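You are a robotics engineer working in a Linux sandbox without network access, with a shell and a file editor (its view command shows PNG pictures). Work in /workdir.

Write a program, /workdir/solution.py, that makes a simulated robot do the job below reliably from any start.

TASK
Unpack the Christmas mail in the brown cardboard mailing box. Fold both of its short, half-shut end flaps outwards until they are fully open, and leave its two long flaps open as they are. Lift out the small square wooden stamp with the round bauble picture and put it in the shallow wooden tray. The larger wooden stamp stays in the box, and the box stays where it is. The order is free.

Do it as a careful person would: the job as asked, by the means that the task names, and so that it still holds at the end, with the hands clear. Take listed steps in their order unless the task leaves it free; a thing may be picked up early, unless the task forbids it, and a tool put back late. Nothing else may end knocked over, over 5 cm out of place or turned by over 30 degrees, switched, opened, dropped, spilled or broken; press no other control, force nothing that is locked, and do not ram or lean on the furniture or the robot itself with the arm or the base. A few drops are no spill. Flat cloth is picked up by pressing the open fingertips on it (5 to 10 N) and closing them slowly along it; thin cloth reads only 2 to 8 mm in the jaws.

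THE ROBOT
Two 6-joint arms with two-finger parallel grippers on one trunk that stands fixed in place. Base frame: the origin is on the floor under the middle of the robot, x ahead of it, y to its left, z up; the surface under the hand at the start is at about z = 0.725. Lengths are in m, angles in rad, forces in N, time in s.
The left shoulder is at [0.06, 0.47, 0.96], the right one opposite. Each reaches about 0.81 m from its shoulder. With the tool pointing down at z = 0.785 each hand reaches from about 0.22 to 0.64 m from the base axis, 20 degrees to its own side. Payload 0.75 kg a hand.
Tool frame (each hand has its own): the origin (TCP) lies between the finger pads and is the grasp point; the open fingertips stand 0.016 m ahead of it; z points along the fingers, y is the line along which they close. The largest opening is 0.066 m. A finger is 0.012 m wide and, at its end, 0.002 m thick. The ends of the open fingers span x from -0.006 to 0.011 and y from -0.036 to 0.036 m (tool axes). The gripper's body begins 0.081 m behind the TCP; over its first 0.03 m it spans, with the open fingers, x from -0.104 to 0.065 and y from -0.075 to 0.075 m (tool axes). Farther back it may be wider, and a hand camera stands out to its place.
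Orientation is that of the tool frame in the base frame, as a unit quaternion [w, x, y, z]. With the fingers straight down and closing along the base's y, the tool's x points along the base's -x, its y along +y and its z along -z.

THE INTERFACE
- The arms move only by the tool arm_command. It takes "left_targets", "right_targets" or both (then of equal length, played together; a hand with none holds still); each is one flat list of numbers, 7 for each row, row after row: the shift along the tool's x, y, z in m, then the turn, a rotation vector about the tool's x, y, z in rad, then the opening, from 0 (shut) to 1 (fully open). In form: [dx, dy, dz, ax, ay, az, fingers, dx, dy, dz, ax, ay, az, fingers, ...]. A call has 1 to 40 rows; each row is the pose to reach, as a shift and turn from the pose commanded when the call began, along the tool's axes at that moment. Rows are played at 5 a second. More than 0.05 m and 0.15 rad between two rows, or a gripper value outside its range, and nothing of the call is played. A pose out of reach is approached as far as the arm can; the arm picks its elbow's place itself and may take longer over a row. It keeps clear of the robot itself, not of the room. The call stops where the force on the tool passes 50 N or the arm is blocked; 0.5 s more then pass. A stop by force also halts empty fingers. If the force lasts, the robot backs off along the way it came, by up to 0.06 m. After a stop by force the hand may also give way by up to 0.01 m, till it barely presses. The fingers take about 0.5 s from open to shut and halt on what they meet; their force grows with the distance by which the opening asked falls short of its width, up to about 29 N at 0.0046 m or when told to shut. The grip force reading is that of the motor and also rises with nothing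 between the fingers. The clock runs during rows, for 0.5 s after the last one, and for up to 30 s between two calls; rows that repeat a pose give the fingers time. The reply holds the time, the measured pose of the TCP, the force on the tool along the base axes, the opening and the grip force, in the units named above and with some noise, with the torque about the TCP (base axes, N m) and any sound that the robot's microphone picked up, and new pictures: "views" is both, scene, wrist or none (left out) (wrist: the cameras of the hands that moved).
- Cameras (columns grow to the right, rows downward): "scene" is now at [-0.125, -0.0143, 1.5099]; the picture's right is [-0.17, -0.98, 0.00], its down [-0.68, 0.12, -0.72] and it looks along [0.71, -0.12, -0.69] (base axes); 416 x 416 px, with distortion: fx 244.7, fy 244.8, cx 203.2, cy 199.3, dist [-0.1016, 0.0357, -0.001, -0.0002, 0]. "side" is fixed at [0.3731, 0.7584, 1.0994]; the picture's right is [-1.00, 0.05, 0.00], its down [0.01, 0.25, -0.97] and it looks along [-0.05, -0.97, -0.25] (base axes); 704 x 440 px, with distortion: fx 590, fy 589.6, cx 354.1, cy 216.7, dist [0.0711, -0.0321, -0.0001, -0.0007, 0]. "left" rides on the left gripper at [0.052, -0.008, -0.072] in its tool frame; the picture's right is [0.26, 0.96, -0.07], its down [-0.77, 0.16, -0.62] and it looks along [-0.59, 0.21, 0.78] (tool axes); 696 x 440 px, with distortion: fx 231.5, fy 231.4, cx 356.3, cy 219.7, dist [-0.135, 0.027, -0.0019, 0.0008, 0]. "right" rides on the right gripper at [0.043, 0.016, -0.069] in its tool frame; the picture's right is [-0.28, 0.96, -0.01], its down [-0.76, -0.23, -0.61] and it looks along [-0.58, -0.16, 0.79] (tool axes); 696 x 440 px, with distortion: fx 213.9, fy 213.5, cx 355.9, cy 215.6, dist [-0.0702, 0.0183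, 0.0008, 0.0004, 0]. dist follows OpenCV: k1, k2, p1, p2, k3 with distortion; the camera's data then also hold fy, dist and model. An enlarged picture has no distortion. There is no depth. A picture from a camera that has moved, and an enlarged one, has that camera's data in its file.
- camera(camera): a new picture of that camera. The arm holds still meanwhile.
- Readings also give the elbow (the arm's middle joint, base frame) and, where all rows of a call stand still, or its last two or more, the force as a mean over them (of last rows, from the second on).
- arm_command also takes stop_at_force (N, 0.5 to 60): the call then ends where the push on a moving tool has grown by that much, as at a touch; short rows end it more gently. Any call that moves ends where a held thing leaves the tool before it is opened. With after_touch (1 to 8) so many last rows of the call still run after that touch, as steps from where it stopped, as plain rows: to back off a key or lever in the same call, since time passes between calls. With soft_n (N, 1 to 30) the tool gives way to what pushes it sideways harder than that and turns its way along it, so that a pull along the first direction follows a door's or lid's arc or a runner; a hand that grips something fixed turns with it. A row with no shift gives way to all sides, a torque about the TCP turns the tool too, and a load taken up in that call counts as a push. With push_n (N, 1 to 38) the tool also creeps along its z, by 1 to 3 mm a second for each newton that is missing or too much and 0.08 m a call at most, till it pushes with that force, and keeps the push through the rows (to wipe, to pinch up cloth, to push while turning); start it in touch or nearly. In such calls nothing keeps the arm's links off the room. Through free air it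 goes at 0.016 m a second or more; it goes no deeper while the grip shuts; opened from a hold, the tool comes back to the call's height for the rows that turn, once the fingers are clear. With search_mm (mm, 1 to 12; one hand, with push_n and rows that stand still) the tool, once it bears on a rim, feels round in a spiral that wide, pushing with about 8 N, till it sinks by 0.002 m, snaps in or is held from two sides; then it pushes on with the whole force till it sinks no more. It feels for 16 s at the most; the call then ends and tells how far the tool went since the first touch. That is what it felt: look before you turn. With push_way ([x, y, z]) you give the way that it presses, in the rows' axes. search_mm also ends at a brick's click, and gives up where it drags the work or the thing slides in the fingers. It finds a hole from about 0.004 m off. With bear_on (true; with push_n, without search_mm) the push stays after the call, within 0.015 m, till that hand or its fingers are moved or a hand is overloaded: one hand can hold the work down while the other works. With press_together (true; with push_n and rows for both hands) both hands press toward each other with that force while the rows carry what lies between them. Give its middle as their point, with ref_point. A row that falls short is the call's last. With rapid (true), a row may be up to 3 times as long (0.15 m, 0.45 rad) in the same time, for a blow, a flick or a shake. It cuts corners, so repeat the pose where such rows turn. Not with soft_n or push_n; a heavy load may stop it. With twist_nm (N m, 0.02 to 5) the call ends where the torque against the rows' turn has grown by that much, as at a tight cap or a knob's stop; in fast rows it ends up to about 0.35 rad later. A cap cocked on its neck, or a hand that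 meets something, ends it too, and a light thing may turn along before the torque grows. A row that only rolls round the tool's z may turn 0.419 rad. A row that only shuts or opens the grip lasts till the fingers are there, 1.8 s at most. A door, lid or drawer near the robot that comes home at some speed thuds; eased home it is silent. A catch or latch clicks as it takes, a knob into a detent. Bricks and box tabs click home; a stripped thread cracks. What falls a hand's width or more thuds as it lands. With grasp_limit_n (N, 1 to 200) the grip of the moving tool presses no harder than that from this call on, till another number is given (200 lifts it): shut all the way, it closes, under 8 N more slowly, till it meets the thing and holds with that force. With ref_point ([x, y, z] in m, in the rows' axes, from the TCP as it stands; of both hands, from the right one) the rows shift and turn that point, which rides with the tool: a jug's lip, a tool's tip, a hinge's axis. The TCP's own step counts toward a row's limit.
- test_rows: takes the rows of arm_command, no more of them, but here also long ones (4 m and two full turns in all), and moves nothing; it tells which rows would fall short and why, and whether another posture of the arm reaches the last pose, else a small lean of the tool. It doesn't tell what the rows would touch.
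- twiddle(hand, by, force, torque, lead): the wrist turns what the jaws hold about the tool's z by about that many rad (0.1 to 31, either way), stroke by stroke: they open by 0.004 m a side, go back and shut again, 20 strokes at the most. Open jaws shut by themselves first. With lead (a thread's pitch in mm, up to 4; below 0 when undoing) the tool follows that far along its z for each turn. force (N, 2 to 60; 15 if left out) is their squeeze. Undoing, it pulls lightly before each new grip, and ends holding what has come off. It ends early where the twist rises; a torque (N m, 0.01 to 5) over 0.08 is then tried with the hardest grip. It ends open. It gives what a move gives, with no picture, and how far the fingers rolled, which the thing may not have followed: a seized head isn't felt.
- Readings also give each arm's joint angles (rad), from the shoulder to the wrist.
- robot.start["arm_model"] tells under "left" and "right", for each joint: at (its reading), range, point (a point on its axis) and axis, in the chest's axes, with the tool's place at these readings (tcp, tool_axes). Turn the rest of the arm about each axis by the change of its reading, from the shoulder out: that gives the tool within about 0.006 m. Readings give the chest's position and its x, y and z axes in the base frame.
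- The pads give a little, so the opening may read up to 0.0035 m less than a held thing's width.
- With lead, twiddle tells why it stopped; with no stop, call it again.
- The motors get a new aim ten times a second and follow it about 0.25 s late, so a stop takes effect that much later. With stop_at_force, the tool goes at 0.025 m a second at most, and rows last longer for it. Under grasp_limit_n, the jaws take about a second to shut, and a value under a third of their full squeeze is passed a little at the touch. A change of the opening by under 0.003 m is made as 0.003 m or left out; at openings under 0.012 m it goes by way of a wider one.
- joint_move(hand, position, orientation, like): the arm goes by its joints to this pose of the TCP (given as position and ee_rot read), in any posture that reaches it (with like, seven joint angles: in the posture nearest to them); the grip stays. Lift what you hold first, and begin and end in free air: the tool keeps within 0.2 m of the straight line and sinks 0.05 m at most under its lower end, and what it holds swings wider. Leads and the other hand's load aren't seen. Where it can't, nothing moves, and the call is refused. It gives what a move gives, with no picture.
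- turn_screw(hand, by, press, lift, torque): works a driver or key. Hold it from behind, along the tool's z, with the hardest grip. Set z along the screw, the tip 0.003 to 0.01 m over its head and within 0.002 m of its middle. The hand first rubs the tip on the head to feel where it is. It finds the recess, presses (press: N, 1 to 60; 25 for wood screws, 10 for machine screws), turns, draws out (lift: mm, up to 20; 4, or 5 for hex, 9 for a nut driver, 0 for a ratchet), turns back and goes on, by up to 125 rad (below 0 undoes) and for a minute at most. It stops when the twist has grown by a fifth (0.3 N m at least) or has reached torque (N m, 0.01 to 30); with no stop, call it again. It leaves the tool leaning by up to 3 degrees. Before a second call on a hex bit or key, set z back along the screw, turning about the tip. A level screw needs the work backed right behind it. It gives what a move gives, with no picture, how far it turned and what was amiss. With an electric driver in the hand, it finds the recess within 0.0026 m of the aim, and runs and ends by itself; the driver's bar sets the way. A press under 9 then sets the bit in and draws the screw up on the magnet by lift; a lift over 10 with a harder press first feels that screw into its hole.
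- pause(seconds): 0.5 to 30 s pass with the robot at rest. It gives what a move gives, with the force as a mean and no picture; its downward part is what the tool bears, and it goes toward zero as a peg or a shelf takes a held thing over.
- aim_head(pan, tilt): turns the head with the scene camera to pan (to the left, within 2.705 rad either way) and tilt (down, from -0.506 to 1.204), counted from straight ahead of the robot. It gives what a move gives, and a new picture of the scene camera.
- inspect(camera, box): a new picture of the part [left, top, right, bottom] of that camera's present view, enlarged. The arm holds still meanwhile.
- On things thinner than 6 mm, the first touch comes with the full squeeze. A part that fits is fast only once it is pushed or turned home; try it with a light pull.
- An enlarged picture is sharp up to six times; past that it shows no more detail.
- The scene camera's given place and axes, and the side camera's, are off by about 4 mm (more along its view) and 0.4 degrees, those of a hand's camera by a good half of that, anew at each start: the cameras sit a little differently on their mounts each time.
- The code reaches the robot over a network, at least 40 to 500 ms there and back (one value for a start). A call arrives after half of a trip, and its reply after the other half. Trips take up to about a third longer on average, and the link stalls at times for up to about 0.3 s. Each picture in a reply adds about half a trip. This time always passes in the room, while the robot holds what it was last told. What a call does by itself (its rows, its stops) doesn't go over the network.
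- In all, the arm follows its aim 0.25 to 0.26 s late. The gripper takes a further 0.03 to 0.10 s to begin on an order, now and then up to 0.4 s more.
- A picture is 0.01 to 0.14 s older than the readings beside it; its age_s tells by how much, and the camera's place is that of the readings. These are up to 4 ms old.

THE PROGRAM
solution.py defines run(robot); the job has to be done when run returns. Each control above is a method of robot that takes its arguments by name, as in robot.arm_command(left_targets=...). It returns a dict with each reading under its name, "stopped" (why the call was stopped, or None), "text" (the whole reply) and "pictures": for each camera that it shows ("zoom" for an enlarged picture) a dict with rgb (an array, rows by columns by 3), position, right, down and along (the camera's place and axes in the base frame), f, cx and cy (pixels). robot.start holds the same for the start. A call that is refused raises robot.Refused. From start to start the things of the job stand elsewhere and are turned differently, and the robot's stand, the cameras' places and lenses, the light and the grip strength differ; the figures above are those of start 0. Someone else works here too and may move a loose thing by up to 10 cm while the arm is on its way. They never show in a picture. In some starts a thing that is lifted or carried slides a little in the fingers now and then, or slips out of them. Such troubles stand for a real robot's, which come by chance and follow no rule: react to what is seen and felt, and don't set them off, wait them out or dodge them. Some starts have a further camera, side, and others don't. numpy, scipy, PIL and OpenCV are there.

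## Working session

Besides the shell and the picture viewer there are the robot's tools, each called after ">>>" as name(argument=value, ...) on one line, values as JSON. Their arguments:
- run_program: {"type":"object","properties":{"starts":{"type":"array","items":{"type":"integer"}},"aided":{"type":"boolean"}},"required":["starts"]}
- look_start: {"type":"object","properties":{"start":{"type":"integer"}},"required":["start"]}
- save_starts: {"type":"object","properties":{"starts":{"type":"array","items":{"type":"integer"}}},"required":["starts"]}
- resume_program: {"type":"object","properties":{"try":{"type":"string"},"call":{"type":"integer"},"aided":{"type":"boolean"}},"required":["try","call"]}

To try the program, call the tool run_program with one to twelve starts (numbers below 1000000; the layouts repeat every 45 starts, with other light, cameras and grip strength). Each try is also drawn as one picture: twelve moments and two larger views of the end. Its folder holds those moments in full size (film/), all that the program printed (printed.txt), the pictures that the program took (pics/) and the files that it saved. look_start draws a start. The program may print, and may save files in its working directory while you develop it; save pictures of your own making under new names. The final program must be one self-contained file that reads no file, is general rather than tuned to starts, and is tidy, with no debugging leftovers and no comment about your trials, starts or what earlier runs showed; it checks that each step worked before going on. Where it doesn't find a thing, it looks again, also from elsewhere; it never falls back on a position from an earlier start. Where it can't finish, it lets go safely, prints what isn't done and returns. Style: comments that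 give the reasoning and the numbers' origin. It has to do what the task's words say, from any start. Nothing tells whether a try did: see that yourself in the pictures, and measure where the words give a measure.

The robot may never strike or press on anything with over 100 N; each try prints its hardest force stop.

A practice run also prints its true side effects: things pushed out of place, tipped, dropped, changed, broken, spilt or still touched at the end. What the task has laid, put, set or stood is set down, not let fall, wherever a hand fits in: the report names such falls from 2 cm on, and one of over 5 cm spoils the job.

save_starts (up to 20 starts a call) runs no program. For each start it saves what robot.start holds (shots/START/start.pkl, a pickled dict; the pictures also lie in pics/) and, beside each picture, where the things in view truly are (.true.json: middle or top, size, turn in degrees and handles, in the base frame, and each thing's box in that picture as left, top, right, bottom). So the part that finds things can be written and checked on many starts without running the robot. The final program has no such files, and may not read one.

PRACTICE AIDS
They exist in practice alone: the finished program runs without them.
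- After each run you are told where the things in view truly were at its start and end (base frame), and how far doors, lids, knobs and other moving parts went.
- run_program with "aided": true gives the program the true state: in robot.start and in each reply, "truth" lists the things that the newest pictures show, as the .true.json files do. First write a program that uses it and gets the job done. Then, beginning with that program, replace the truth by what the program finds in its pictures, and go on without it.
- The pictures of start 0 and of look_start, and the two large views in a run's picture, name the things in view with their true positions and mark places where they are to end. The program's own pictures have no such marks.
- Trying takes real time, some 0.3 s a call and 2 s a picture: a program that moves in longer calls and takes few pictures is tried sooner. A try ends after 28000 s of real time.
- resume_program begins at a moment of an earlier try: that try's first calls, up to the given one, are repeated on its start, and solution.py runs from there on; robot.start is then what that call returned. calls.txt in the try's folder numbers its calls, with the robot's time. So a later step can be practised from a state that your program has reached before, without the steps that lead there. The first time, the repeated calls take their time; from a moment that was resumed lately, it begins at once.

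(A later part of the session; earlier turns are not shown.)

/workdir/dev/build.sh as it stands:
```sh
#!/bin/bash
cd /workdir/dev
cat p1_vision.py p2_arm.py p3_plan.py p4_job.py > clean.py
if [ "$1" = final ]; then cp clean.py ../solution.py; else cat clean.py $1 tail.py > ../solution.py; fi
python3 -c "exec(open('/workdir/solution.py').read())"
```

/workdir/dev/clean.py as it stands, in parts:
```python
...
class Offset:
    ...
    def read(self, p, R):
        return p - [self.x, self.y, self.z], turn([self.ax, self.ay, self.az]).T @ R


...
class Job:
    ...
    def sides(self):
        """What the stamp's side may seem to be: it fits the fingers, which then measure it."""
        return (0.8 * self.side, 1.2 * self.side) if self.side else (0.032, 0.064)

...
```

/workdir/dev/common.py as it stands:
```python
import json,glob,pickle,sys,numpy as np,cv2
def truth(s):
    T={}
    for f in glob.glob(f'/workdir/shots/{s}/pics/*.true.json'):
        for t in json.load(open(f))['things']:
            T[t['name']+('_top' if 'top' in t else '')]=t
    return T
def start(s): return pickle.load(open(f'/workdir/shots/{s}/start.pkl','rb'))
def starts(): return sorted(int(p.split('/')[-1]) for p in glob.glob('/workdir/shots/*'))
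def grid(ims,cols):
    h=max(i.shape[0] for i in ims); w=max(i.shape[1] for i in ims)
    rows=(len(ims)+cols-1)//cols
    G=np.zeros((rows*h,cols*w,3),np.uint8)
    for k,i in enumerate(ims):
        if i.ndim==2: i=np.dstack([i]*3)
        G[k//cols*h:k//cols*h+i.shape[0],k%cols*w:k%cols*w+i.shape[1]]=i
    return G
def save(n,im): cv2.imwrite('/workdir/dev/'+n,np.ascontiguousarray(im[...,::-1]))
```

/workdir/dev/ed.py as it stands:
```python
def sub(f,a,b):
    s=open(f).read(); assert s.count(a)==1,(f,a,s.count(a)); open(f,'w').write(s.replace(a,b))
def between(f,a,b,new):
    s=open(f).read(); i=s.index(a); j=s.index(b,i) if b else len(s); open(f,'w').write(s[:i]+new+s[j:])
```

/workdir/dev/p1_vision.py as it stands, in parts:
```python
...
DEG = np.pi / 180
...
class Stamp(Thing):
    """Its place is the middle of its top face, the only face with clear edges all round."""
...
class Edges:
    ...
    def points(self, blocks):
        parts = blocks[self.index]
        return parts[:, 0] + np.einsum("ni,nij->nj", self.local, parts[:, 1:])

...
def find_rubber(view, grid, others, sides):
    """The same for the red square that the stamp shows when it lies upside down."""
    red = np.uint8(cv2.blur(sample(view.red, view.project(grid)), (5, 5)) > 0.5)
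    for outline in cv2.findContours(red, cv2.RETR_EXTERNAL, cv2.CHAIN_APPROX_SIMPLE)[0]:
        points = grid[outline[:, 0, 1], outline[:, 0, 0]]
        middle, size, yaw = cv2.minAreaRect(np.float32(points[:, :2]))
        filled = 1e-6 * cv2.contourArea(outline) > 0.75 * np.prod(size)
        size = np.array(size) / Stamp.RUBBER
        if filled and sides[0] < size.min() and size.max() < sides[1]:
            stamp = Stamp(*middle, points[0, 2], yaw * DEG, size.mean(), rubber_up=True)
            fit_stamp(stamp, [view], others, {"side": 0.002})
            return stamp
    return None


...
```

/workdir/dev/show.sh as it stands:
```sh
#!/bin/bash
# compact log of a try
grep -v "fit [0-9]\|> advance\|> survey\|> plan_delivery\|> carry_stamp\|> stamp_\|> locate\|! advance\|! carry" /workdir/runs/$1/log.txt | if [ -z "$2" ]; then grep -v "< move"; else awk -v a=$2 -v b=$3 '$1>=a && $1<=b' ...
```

>>> run_program(starts=[149,150,151,152,153,154], aided=true)

```text
start 149: the program ran to its end; ended at 412 s after 167 calls; force stops 0; side effects: stamp bauble was dropped, not set down; picture: runs/016_start149/film.png
truly, at the start (base frame, m): mailing box left flap middle [0.505, 0.254, 0.891], turned to 30.0 degrees (shut 0.0, open 112.0); mailing box right flap middle [0.551, -0.031, 0.891], turned to 30.0 degrees (shut 0.0, open 106.0); bauble stamp middle [0.528, 0.112, 0.851], turned -81.0 degrees; wooden stamp tray top [0.485, -0.284, 0.813], turned 114.0 degrees; mailing box front flap middle [0.452, 0.099, 0.908], turned to 116.0 degrees (shut 0.0, open 116.0); star stamp middle [0.397, -0.225, 0.826], turned 119.0 degrees; mailing box middle [0.528, 0.112, 0.844], turned -81.0 degrees; gingerbread stamp middle [0.528, 0.112,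 0.824], turned -81.0 degrees; mailing box back flap middle [0.595, 0.123, 0.911], turned to 99.0 degrees (shut 0.0, open 99.0); tree stamp middle [0.443, -0.315, 0.826], turned 110.0 degrees; wooden stamp tray middle [0.485, -0.284, 0.822], turned 114.0 degrees; snowflake stamp middle [0.485, -0.408, 0.826], turned 108.0 degrees
truly, at the end (base frame, m): mailing box left flap middle [0.505, 0.3, 0.902], turned to 119.7 degrees (shut 0.0, open 112.0); mailing box right flap middle [0.553, -0.064, 0.901], turned to 121.5 degrees (shut 0.0, open 106.0); bauble stamp middle [0.55, -0.306, 0.826], turned -87.0 degrees; wooden stamp tray top [0.485, -0.284, 0.813], turned 114.0 degrees; snowflake stamp middle [0.485, -0.408, 0.826], turned 108.0 degrees; tree stamp middle [0.443, -0.315, 0.826], turned 110.0 degrees; wooden stamp tray middle [0.485, -0.284, 0.822], turned 114.0 degrees; star stamp middle [0.397, -0.225, 0.826], turned 119.0 degrees
truly, parts that move: mailing box left flap turns from 0 (shut) to 112 (open) degrees: 30 at the start, 30 to 120 on the way, 119.7 at the end; mailing box right flap turns from 0 (shut) to 106 (open) degrees: 30 at the start, 29.8 to 121.5 on the way, 121.5 at the end; mailing box front flap turns from 0 (shut) to 116 (open) degrees: 116 at the start, 116 to 116.1 on the way, 116.1 at the end; mailing box back flap turns from 0 (shut) to 99 (open) degrees: 99 at the start, 99 to 99 on the way, 99 at the end
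Broke off: practice drop
Broke off: practice drop
Broke off: practice drop
Done: both end flaps are open and the bauble stamp lies in the tray.

start 150: the program ran to its end; ended at 428 s after 192 calls; force stops 0; side effects: stamp bauble tipped; stamp bauble was dropped, not set down; bauble stamp was let fall 16 cm into its place; picture: runs/016_start150/film.png
truly, at the start (base frame, m): mailing box left flap middle [0.402, 0.338, 0.816], turned to 30.0 degrees (shut 0.0, open 112.0); mailing box right flap middle [0.445, 0.065, 0.816], turned to 30.0 degrees (shut 0.0, open 106.0); bauble stamp middle [0.424, 0.202, 0.771], turned -81.0 degrees; wooden stamp tray top [0.443, -0.158, 0.735], turned 162.0 degrees; mailing box front flap middle [0.351, 0.19, 0.833], turned to 116.0 degrees (shut 0.0, open 116.0); star stamp middle [0.354, -0.182, 0.748], turned 167.0 degrees; mailing box back flap middle [0.488, 0.212, 0.835], turned to 99.0 degrees (shut 0.0, open 99.0); wooden stamp tray middle [0.443, -0.158, 0.743], turned 162.0 degrees; tree stamp middle [0.438, -0.204, 0.748], turned 158.0 degrees; mailing box middle [0.424, 0.202, 0.768], turned -81.0 degrees; gingerbread stamp middle [0.424, 0.202, 0.746], turned -81.0 degrees; snowflake stamp middle [0.521, -0.232, 0.748], turned 155.0 degrees; white chipboard tag middle [0.602, 0.586, 0.73], turned 33.0 degrees; white wrapping paper middle [0.667, 0.258, 0.749]; brown chipboard tag middle [0.688, -0.152, 0.73], turned -93.0 degrees; paper gift bag middle [0.68, 0.256, 0.742]
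truly, at the end (base frame, m): mailing box left flap middle [0.41, 0.376, 0.826], turned to 119.9 degrees (shut 0.0, open 112.0); mailing box right flap middle [0.454, 0.029, 0.826], turned to 121.5 degrees (shut 0.0, open 106.0); bauble stamp middle [0.463, -0.121, 0.748], turned 94.0 degrees; wooden stamp tray top [0.443, -0.158, 0.735], turned 162.0 degrees; mailing box front flap middle [0.36, 0.194, 0.832], turned to 116.4 degrees (shut 0.0, open 116.0); mailing box back flap middle [0.497, 0.211, 0.835], turned to 99.1 degrees (shut 0.0, open 99.0); mailing box middle [0.432, 0.203, 0.768], turned -83.0 degrees; gingerbread stamp middle [0.432, 0.203, 0.746], turned -83.0 degrees; white wrapping paper middle [0.667, 0.258, 0.749]; large cellophane bag middle [0.684, 0.235, 0.748]; paper gift bag middle [0.68, 0.256, 0.742]; wooden stamp tray middle [0.443, -0.158, 0.743], turned 162.0 degrees; star stamp middle [0.354, -0.182, 0.748], turned 167.0 degrees; tree stamp middle [0.438, -0.204, 0.748], turned 158.0 degrees; joy stamp middle [0.755, 0.034, 0.747], turned -146.0 degrees; humbug stamp middle [0.777, 0.078, 0.745], turned 164.0 degrees
truly, parts that move: mailing box left flap turns from 0 (shut) to 112 (open) degrees: 30 at the start, 30 to 119.9 on the way, 119.9 at the end; mailing box right flap turns from 0 (shut) to 106 (open) degrees: 30 at the start, 29.7 to 121.5 on the way, 121.5 at the end; mailing box front flap turns from 0 (shut) to 116 (open) degrees: 116 at the start, 116 to 116.4 on the way, 116.4 at the end; mailing box back flap turns from 0 (shut) to 99 (open) degrees: 99 at the start, 99 to 99.1 on the way, 99.1 at the end
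Broke off: the box may have been moved
Broke off: practice drop
Broke off: practice drop
Broke off: practice drop
Broke off: the tray may have been moved
Broke off: the bauble stamp was not found
GAVE UP

start 151: the program ran to its end; ended at 500 s after 225 calls; force stops 0; side effects: stamp bauble was dropped, not set down; picture: runs/016_start151/film.png
truly, at the start (base frame, m): mailing box left flap middle [0.544, 0.286, 0.778], turned to 30.0 degrees (shut 0.0, open 112.0); mailing box right flap middle [0.51, 0.04, 0.778], turned to 30.0 degrees (shut 0.0, open 106.0); bauble stamp middle [0.527, 0.163, 0.739], turned -98.0 degrees; wooden stamp tray top [0.498, -0.174, 0.706], turned -68.0 degrees; mailing box front flap middle [0.462, 0.172, 0.792], turned to 116.0 degrees (shut 0.0, open 116.0); snowflake stamp middle [0.505, -0.07, 0.718], turned -75.0 degrees; mailing box back flap middle [0.585, 0.155, 0.795], turned to 99.0 degrees (shut 0.0, open 99.0); mailing box middle [0.527, 0.163, 0.734], turned -98.0 degrees; gingerbread stamp middle [0.527, 0.163, 0.716], turned -98.0 degrees; wooden stamp tray middle [0.498, -0.174, 0.714], turned -68.0 degrees; tree stamp middle [0.537, -0.149, 0.718], turned -73.0 degrees; star stamp middle [0.572, -0.226, 0.718], turned -64.0 degrees
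truly, at the end (base frame, m): mailing box left flap middle [0.549, 0.323, 0.786], turned to 121.6 degrees (shut 0.0, open 112.0); mailing box right flap middle [0.503, 0.008, 0.785], turned to 127.4 degrees (shut 0.0, open 106.0); bauble stamp middle [0.503, -0.244, 0.718], turned -180.0 degrees; wooden stamp tray top [0.498, -0.174, 0.706], turned -68.0 degrees
truly, parts that move: mailing box left flap turns from 0 (shut) to 112 (open) degrees: 30 at the start, 30 to 121.6 on the way, 121.6 at the end; mailing box right flap turns from 0 (shut) to 106 (open) degrees: 30 at the start, 29.8 to 127.4 on the way, 127.4 at the end; mailing box front flap turns from 0 (shut) to 116 (open) degrees: 116 at the start, 116 to 116.2 on the way, 116.2 at the end; mailing box back flap turns from 0 (shut) to 99 (open) degrees: 99 at the start, 99 to 99.1 on the way, 99.1 at the end
Broke off: practice drop
Broke off: practice drop
Broke off: practice drop
Done: both end flaps are open and the bauble stamp lies in the tray.

start 152: the program ran to its end; ended at 439 s after 217 calls; force stops 0; side effects: stamp bauble tipped; stamp bauble was dropped, not set down; bauble stamp was let fall 14 cm into its place; picture: runs/016_start152/film.png
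truly, at the start (base frame, m): mailing box left flap middle [0.502, 0.276, 0.801], turned to 30.0 degrees (shut 0.0, open 112.0); mailing box right flap middle [0.509, 0.024, 0.801], turned to 30.0 degrees (shut 0.0, open 106.0); bauble stamp middle [0.506, 0.15, 0.759], turned -88.0 degrees; wooden stamp tray top [0.43, -0.211, 0.728], turned 118.0 degrees; star stamp middle [0.349, -0.17, 0.739], turned 123.0 degrees; mailing box front flap middle [0.439, 0.148, 0.816], turned to 116.0 degrees (shut 0.0, open 116.0); mailing box back flap middle [0.565, 0.152, 0.819], turned to 99.0 degrees (shut 0.0, open 99.0); tree stamp middle [0.394, -0.242, 0.739], turned 114.0 degrees; wooden stamp tray middle [0.43, -0.211, 0.737], turned 118.0 degrees; mailing box middle [0.506, 0.15, 0.757], turned -88.0 degrees; gingerbread stamp middle [0.504, 0.138, 0.737], turned -87.0 degrees; snowflake stamp middle [0.434, -0.316, 0.739], turned 112.0 degrees; white wrapping paper middle [0.737, 0.179, 0.742]; paper gift bag middle [0.75, 0.177, 0.735]
truly, at the end (base frame, m): mailing box left flap middle [0.504, 0.311, 0.81], turned to 120.6 degrees (shut 0.0, open 112.0); mailing box right flap middle [0.512, -0.01, 0.809], turned to 123.7 degrees (shut 0.0, open 106.0); bauble stamp middle [0.469, -0.032, 0.744], turned 170.0 degrees; wooden stamp tray top [0.43, -0.211, 0.728], turned 118.0 degrees; mailing box front flap middle [0.441, 0.149, 0.816], turned to 116.5 degrees (shut 0.0, open 116.0); mailing box back flap middle [0.567, 0.153, 0.819], turned to 99.1 degrees (shut 0.0, open 99.0); mailing box middle [0.508, 0.151, 0.757], turned -89.0 degrees; gingerbread stamp middle [0.505, 0.138, 0.737], turned -87.0 degrees; white wrapping paper middle [0.737, 0.179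, 0.742]; large cellophane bag middle [0.752, 0.156, 0.741]; paper gift bag middle [0.75, 0.177, 0.735]; star stamp middle [0.349, -0.17, 0.739], turned 123.0 degrees; wooden stamp tray middle [0.43, -0.211, 0.737], turned 118.0 degrees; tree stamp middle [0.394, -0.242, 0.739], turned 114.0 degrees; joy stamp middle [0.804, -0.053, 0.739], turned -149.0 degrees; snowflake stamp middle [0.434, -0.316, 0.739], turned 112.0 degrees
truly, parts that move: mailing box left flap turns from 0 (shut) to 112 (open) degrees: 30 at the start, 30 to 121.2 on the way, 120.6 at the end; mailing box right flap turns from 0 (shut) to 106 (open) degrees: 30 at the start, 29.8 to 123.7 on the way, 123.7 at the end; mailing box front flap turns from 0 (shut) to 116 (open) degrees: 116 at the start, 116 to 116.5 on the way, 116.5 at the end; mailing box back flap turns from 0 (shut) to 99 (open) degrees: 99 at the start, 99 to 99.1 on the way, 99.1 at the end
Broke off: practice drop
Broke off: practice drop
Broke off: practice drop
Broke off: the bauble stamp was not found
Broke off: the bauble stamp was not found
Broke off: the bauble stamp was not found
GAVE UP

start 153: the program ran to its end; ended at 396 s after 170 calls; force stops 0; side effects: stamp bauble was dropped, not set down; picture: runs/016_start153/film.png
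truly, at the start (base frame, m): mailing box left flap middle [0.552, 0.287, 0.895], turned to 30.0 degrees (shut 0.0, open 112.0); mailing box right flap middle [0.541, 0.0, 0.895], turned to 30.0 degrees (shut 0.0, open 106.0); bauble stamp middle [0.547, 0.144, 0.848], turned -92.0 degrees; wooden stamp tray top [0.422, -0.214, 0.814], turned 96.0 degrees; star stamp middle [0.358, -0.135, 0.826], turned 101.0 degrees; tree stamp middle [0.373, -0.23, 0.826], turned 92.0 degrees; mailing box front flap middle [0.471, 0.147, 0.912], turned to 116.0 degrees (shut 0.0, open 116.0); wooden stamp tray middle [0.422, -0.214, 0.822], turned 96.0 degrees; snowflake stamp middle [0.384, -0.325, 0.826], turned 90.0 degrees; mailing box middle [0.547, 0.144, 0.846], turned -92.0 degrees; mailing box back flap middle [0.614, 0.141, 0.915], turned to 99.0 degrees (shut 0.0, open 99.0); gingerbread stamp middle [0.547, 0.144, 0.824], turned -92.0 degrees
truly, at the end (base frame, m): mailing box left flap middle [0.552, 0.323, 0.904], turned to 126.4 degrees (shut 0.0, open 112.0); mailing box right flap middle [0.539, -0.046, 0.903], turned to 127.6 degrees (shut 0.0, open 106.0); bauble stamp middle [0.468, -0.228, 0.826], turned -89.0 degrees; wooden stamp tray top [0.422, -0.214, 0.814], turned 96.0 degrees; snowflake stamp middle [0.384, -0.325, 0.826], turned 90.0 degrees; ink mixing tile middle [0.55, -0.593, 0.812], turned -39.0 degrees; tree stamp middle [0.373, -0.23, 0.826], turned 92.0 degrees; wooden stamp tray middle [0.422, -0.214, 0.822], turned 96.0 degrees; mailing box front flap middle [0.469, 0.141, 0.912], turned to 116.1 degrees (shut 0.0, open 116.0)
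truly, parts that move: mailing box left flap turns from 0 (shut) to 112 (open) degrees: 30 at the start, 30 to 126.4 on the way, 126.4 at the end; mailing box right flap turns from 0 (shut) to 106 (open) degrees: 30 at the start, 29.9 to 127.6 on the way, 127.6 at the end; mailing box front flap turns from 0 (shut) to 116 (open) degrees: 116 at the start, 116 to 116.1 on the way, 116.1 at the end; mailing box back flap turns from 0 (shut) to 99 (open) degrees: 99 at the start, 99 to 99 on the way, 99 at the end
Broke off: practice drop
Broke off: practice drop
Broke off: practice drop
Done: both end flaps are open and the bauble stamp lies in the tray.

start 154: the program ran to its end; ended at 335 s after 183 calls; force stops 0; side effects: stamp bauble tipped; stamp bauble was dropped, not set down; bauble stamp was let fall 14 cm into its place; picture: runs/016_start154/film.png
truly, at the start (base frame, m): mailing box left flap middle [0.494, 0.32, 0.875], turned to 30.0 degrees (shut 0.0, open 112.0); mailing box right flap middle [0.519, 0.027, 0.875], turned to 30.0 degrees (shut 0.0, open 106.0); bauble stamp middle [0.506, 0.174, 0.832], turned -85.0 degrees; wooden stamp tray top [0.474, -0.214, 0.798], turned 142.0 degrees; star stamp middle [0.37, -0.208, 0.81], turned 147.0 degrees; mailing box front flap middle [0.429, 0.167, 0.892], turned to 116.0 degrees (shut 0.0, open 116.0); wooden stamp tray middle [0.474, -0.214, 0.806], turned 142.0 degrees; tree stamp middle [0.449, -0.263, 0.81], turned 138.0 degrees; mailing box back flap middle [0.575, 0.18, 0.895], turned to 99.0 degrees (shut 0.0, open 99.0); mailing box middle [0.506, 0.174, 0.828], turned -85.0 degrees; gingerbread stamp middle [0.506, 0.174, 0.808], turned -85.0 degrees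; snowflake stamp middle [0.526, -0.322, 0.81], turned 135.0 degrees
truly, at the end (base frame, m): mailing box left flap middle [0.49, 0.362, 0.884], turned to 125.2 degrees (shut 0.0, open 112.0); mailing box right flap middle [0.523, -0.012, 0.885], turned to 120.7 degrees (shut 0.0, open 106.0); bauble stamp middle [0.393, -0.105, 0.821], turned 31.0 degrees; wooden stamp tray top [0.474, -0.214, 0.798], turned 142.0 degrees; mailing box front flap middle [0.429, 0.168, 0.892], turned to 116.1 degrees (shut 0.0, open 116.0); mailing box back flap middle [0.575, 0.18, 0.895], turned to 99.0 degrees (shut 0.0, open 99.0); mailing box middle [0.506, 0.174, 0.828], turned -85.0 degrees; gingerbread stamp middle [0.506, 0.174, 0.808], turned -85.0 degrees; white wrapping paper middle [0.766, 0.233, 0.813]; large cellophane bag middle [0.784, 0.208, 0.812]; paper gift bag middle [0.781, 0.231, 0.805]; snowflake stamp middle [0.526, -0.322, 0.81], turned 135.0 degrees; tree stamp middle [0.45, -0.263, 0.81], turned 138.0 degrees; wooden stamp tray middle [0.474, -0.214, 0.806], turned 142.0 degrees; star stamp middle [0.37, -0.207, 0.81], turned 147.0 degrees; ink mixing tile middle [0.629, -0.521, 0.796], turned -120.0 degrees
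truly, parts that move: mailing box left flap turns from 0 (shut) to 112 (open) degrees: 30 at the start, 30 to 125.2 on the way, 125.2 at the end; mailing box right flap turns from 0 (shut) to 106 (open) degrees: 30 at the start, 29.9 to 120.7 on the way, 120.7 at the end; mailing box front flap turns from 0 (shut) to 116 (open) degrees: 116 at the start, 116 to 116.1 on the way, 116.1 at the end; mailing box back flap turns from 0 (shut) to 99 (open) degrees: 99 at the start, 99 to 99 on the way, 99 at the end
Broke off: practice drop
Broke off: practice drop
Broke off: the bauble stamp was not found
Broke off: the bauble stamp was not found
Broke off: the bauble stamp was not found
GAVE UP
```

```bash
cd /workdir/dev; for s in 150 154; do ./show.sh 016_start$s | grep "locate_stamp\|sight_st\|! look\|grip.*0.0[345]" | cut -c1-170; done; python3 - <<'E'
from common import *
ims=[]
for s,back in ((150,0),(152,0),(154,0)):
    st,L=pickle.load(open(f'/workdir/runs/016_start{s}/rec.pkl','rb'))
    log=open(f'/workdir/runs/016_start{s}/log.txt').read().split('\n')
    i=[int(l.split()[0]) for l in log if '> stamp_outside' in l][-1]
    ims.append(L[i][2]['pictures']['zoom']['rgb'])
save('v.png',grid(ims,3))
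E
```

```text
 54 < grip left width 0.0657 at [0.451 0.045 0.838] 1s
 62 ! look Trouble('the box may have been moved')
107 < locate_stamp Stamp(0.431 0.196 0.774 y7.6 s0.0493) TRUE [0.433, 0.203, 0.771] [0.759, 0.784] [0.048, 0.048, 0.025] [-83.0, 0] 8s
113 < sight_stamp Stamp(0.431 0.195 0.775 y6.8 s0.0494) TRUE [0.433, 0.203, 0.771] [0.759, 0.784] [0.048, 0.048, 0.025] [-83.0, 0] 0s
116 < grip left width 0.0475 at [0.432 0.195 0.774] 1s
119 < grip left width 0.0536 at [0.422 0.183 0.881] 1s
132 < locate_stamp Stamp(0.401 0.172 0.774 y6.0 s0.0491) TRUE [0.403, 0.179, 0.771] [0.759, 0.784] [0.048, 0.048, 0.025] [-84.0, 0] 9s
138 < sight_stamp Stamp(0.398 0.169 0.776 y4.7 s0.0486) TRUE [0.403, 0.179, 0.771] [0.759, 0.784] [0.048, 0.048, 0.025] [-84.0, 0] 0s
141 < grip left width 0.0475 at [0.401 0.168 0.776] 1s
144 < grip left width 0.0536 at [ 0.382 -0.059 0.916] 1s
145 < grip left width 0.0000 at [ 0.382 -0.059 0.916] 1s
146 < grip left width 0.0659 at [ 0.382 -0.059 0.916] 1s
151 < locate_stamp Rubber(0.386 -0.107 0.752 y92.2 s0.0513) TRUE [0.389, -0.103, 0.748] [0.735, 0.76] [0.048, 0.048, 0.025] [92.0, 180] 1s
157 < sight_stamp Rubber(0.387 -0.111 0.753 y3.4 s0.0485) TRUE [0.389, -0.103, 0.748] [0.735, 0.76] [0.048, 0.048, 0.025] [92.0, 180] 0s
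160 < grip right width 0.0475 at [ 0.389 -0.111 0.753] 1s
163 < grip right width 0.0536 at [ 0.462 -0.129 0.918] 1s
170 < locate_stamp Rubber(0.459 -0.126 0.752 y3.7 s0.0548) TRUE [0.463, -0.121, 0.748] [0.735, 0.76] [0.048, 0.048, 0.025] [94.0, 180] 1s
173 ! look Trouble('the tray may have been moved')
192 ! locate_stamp Trouble('the bauble stamp was not found')
 50 < grip left width 0.0058 at [0.531 0.034 0.893] 3s
 88 < locate_stamp Stamp(0.508 0.173 0.847 y4.6 s0.0467) TRUE [0.506, 0.174, 0.832] [0.82, 0.844] [0.046, 0.046, 0.024] [-85.0, 0] 8s
 94 < sight_stamp Stamp(0.509 0.173 0.845 y4.9 s0.0463) TRUE [0.506, 0.174, 0.832] [0.82, 0.844] [0.046, 0.046, 0.024] [-85.0, 0] 0s
 97 < grip left width 0.0450 at [0.51 0.174 0.845] 2s
100 < grip left width 0.0511 at [0.503 0.178 0.969] 2s
112 < locate_stamp Stamp(0.541 0.179 0.848 y17.8 s0.0467) TRUE [0.539, 0.181, 0.832] [0.82, 0.844] [0.046, 0.046, 0.024] [-72.0, 0] 8s
118 < sight_stamp Stamp(0.542 0.177 0.847 y18.0 s0.0459) TRUE [0.539, 0.181, 0.832] [0.82, 0.844] [0.046, 0.046, 0.024] [-72.0, 0] 0s
121 < grip left width 0.0450 at [0.537 0.176 0.846] 1s
124 < grip left width 0.0511 at [ 0.43 -0.071 0.983] 2s
145 ! locate_stamp Trouble('the bauble stamp was not found')
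164 ! locate_stamp Trouble('the bauble stamp was not found')
183 ! locate_stamp Trouble('the bauble stamp was not found')
```

View /workdir/dev/v.png

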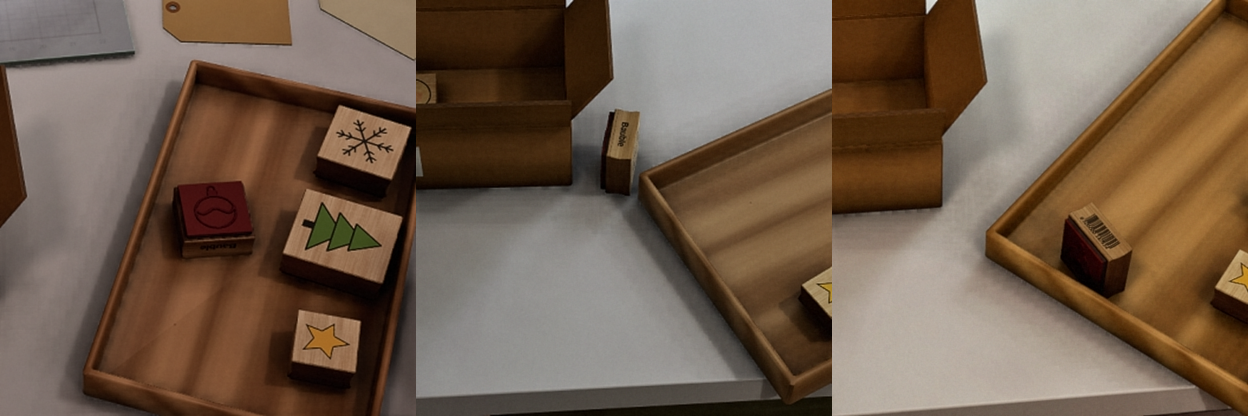

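```bash
cd /workdir/dev; python3 - <<'E'
from ed import *
sub('p1_vision.py','''        if filled and sides[0] < size.min() and size.max() < sides[1]:
            stamp = Stamp(*middle, points[0, 2], yaw * DEG, size.mean(), rubber_up=True)
''','''        # Seen at a slant, the rubber's own edge makes the patch up to a fifth longer.
        if filled and sides[0] < size.min() < sides[1] and size.max() < 1.3 * size.min():
            stamp = Stamp(*middle, points[0, 2], yaw * DEG, size.min(), rubber_up=True)
''')
E
./build.sh
```

```text
(no output)
```

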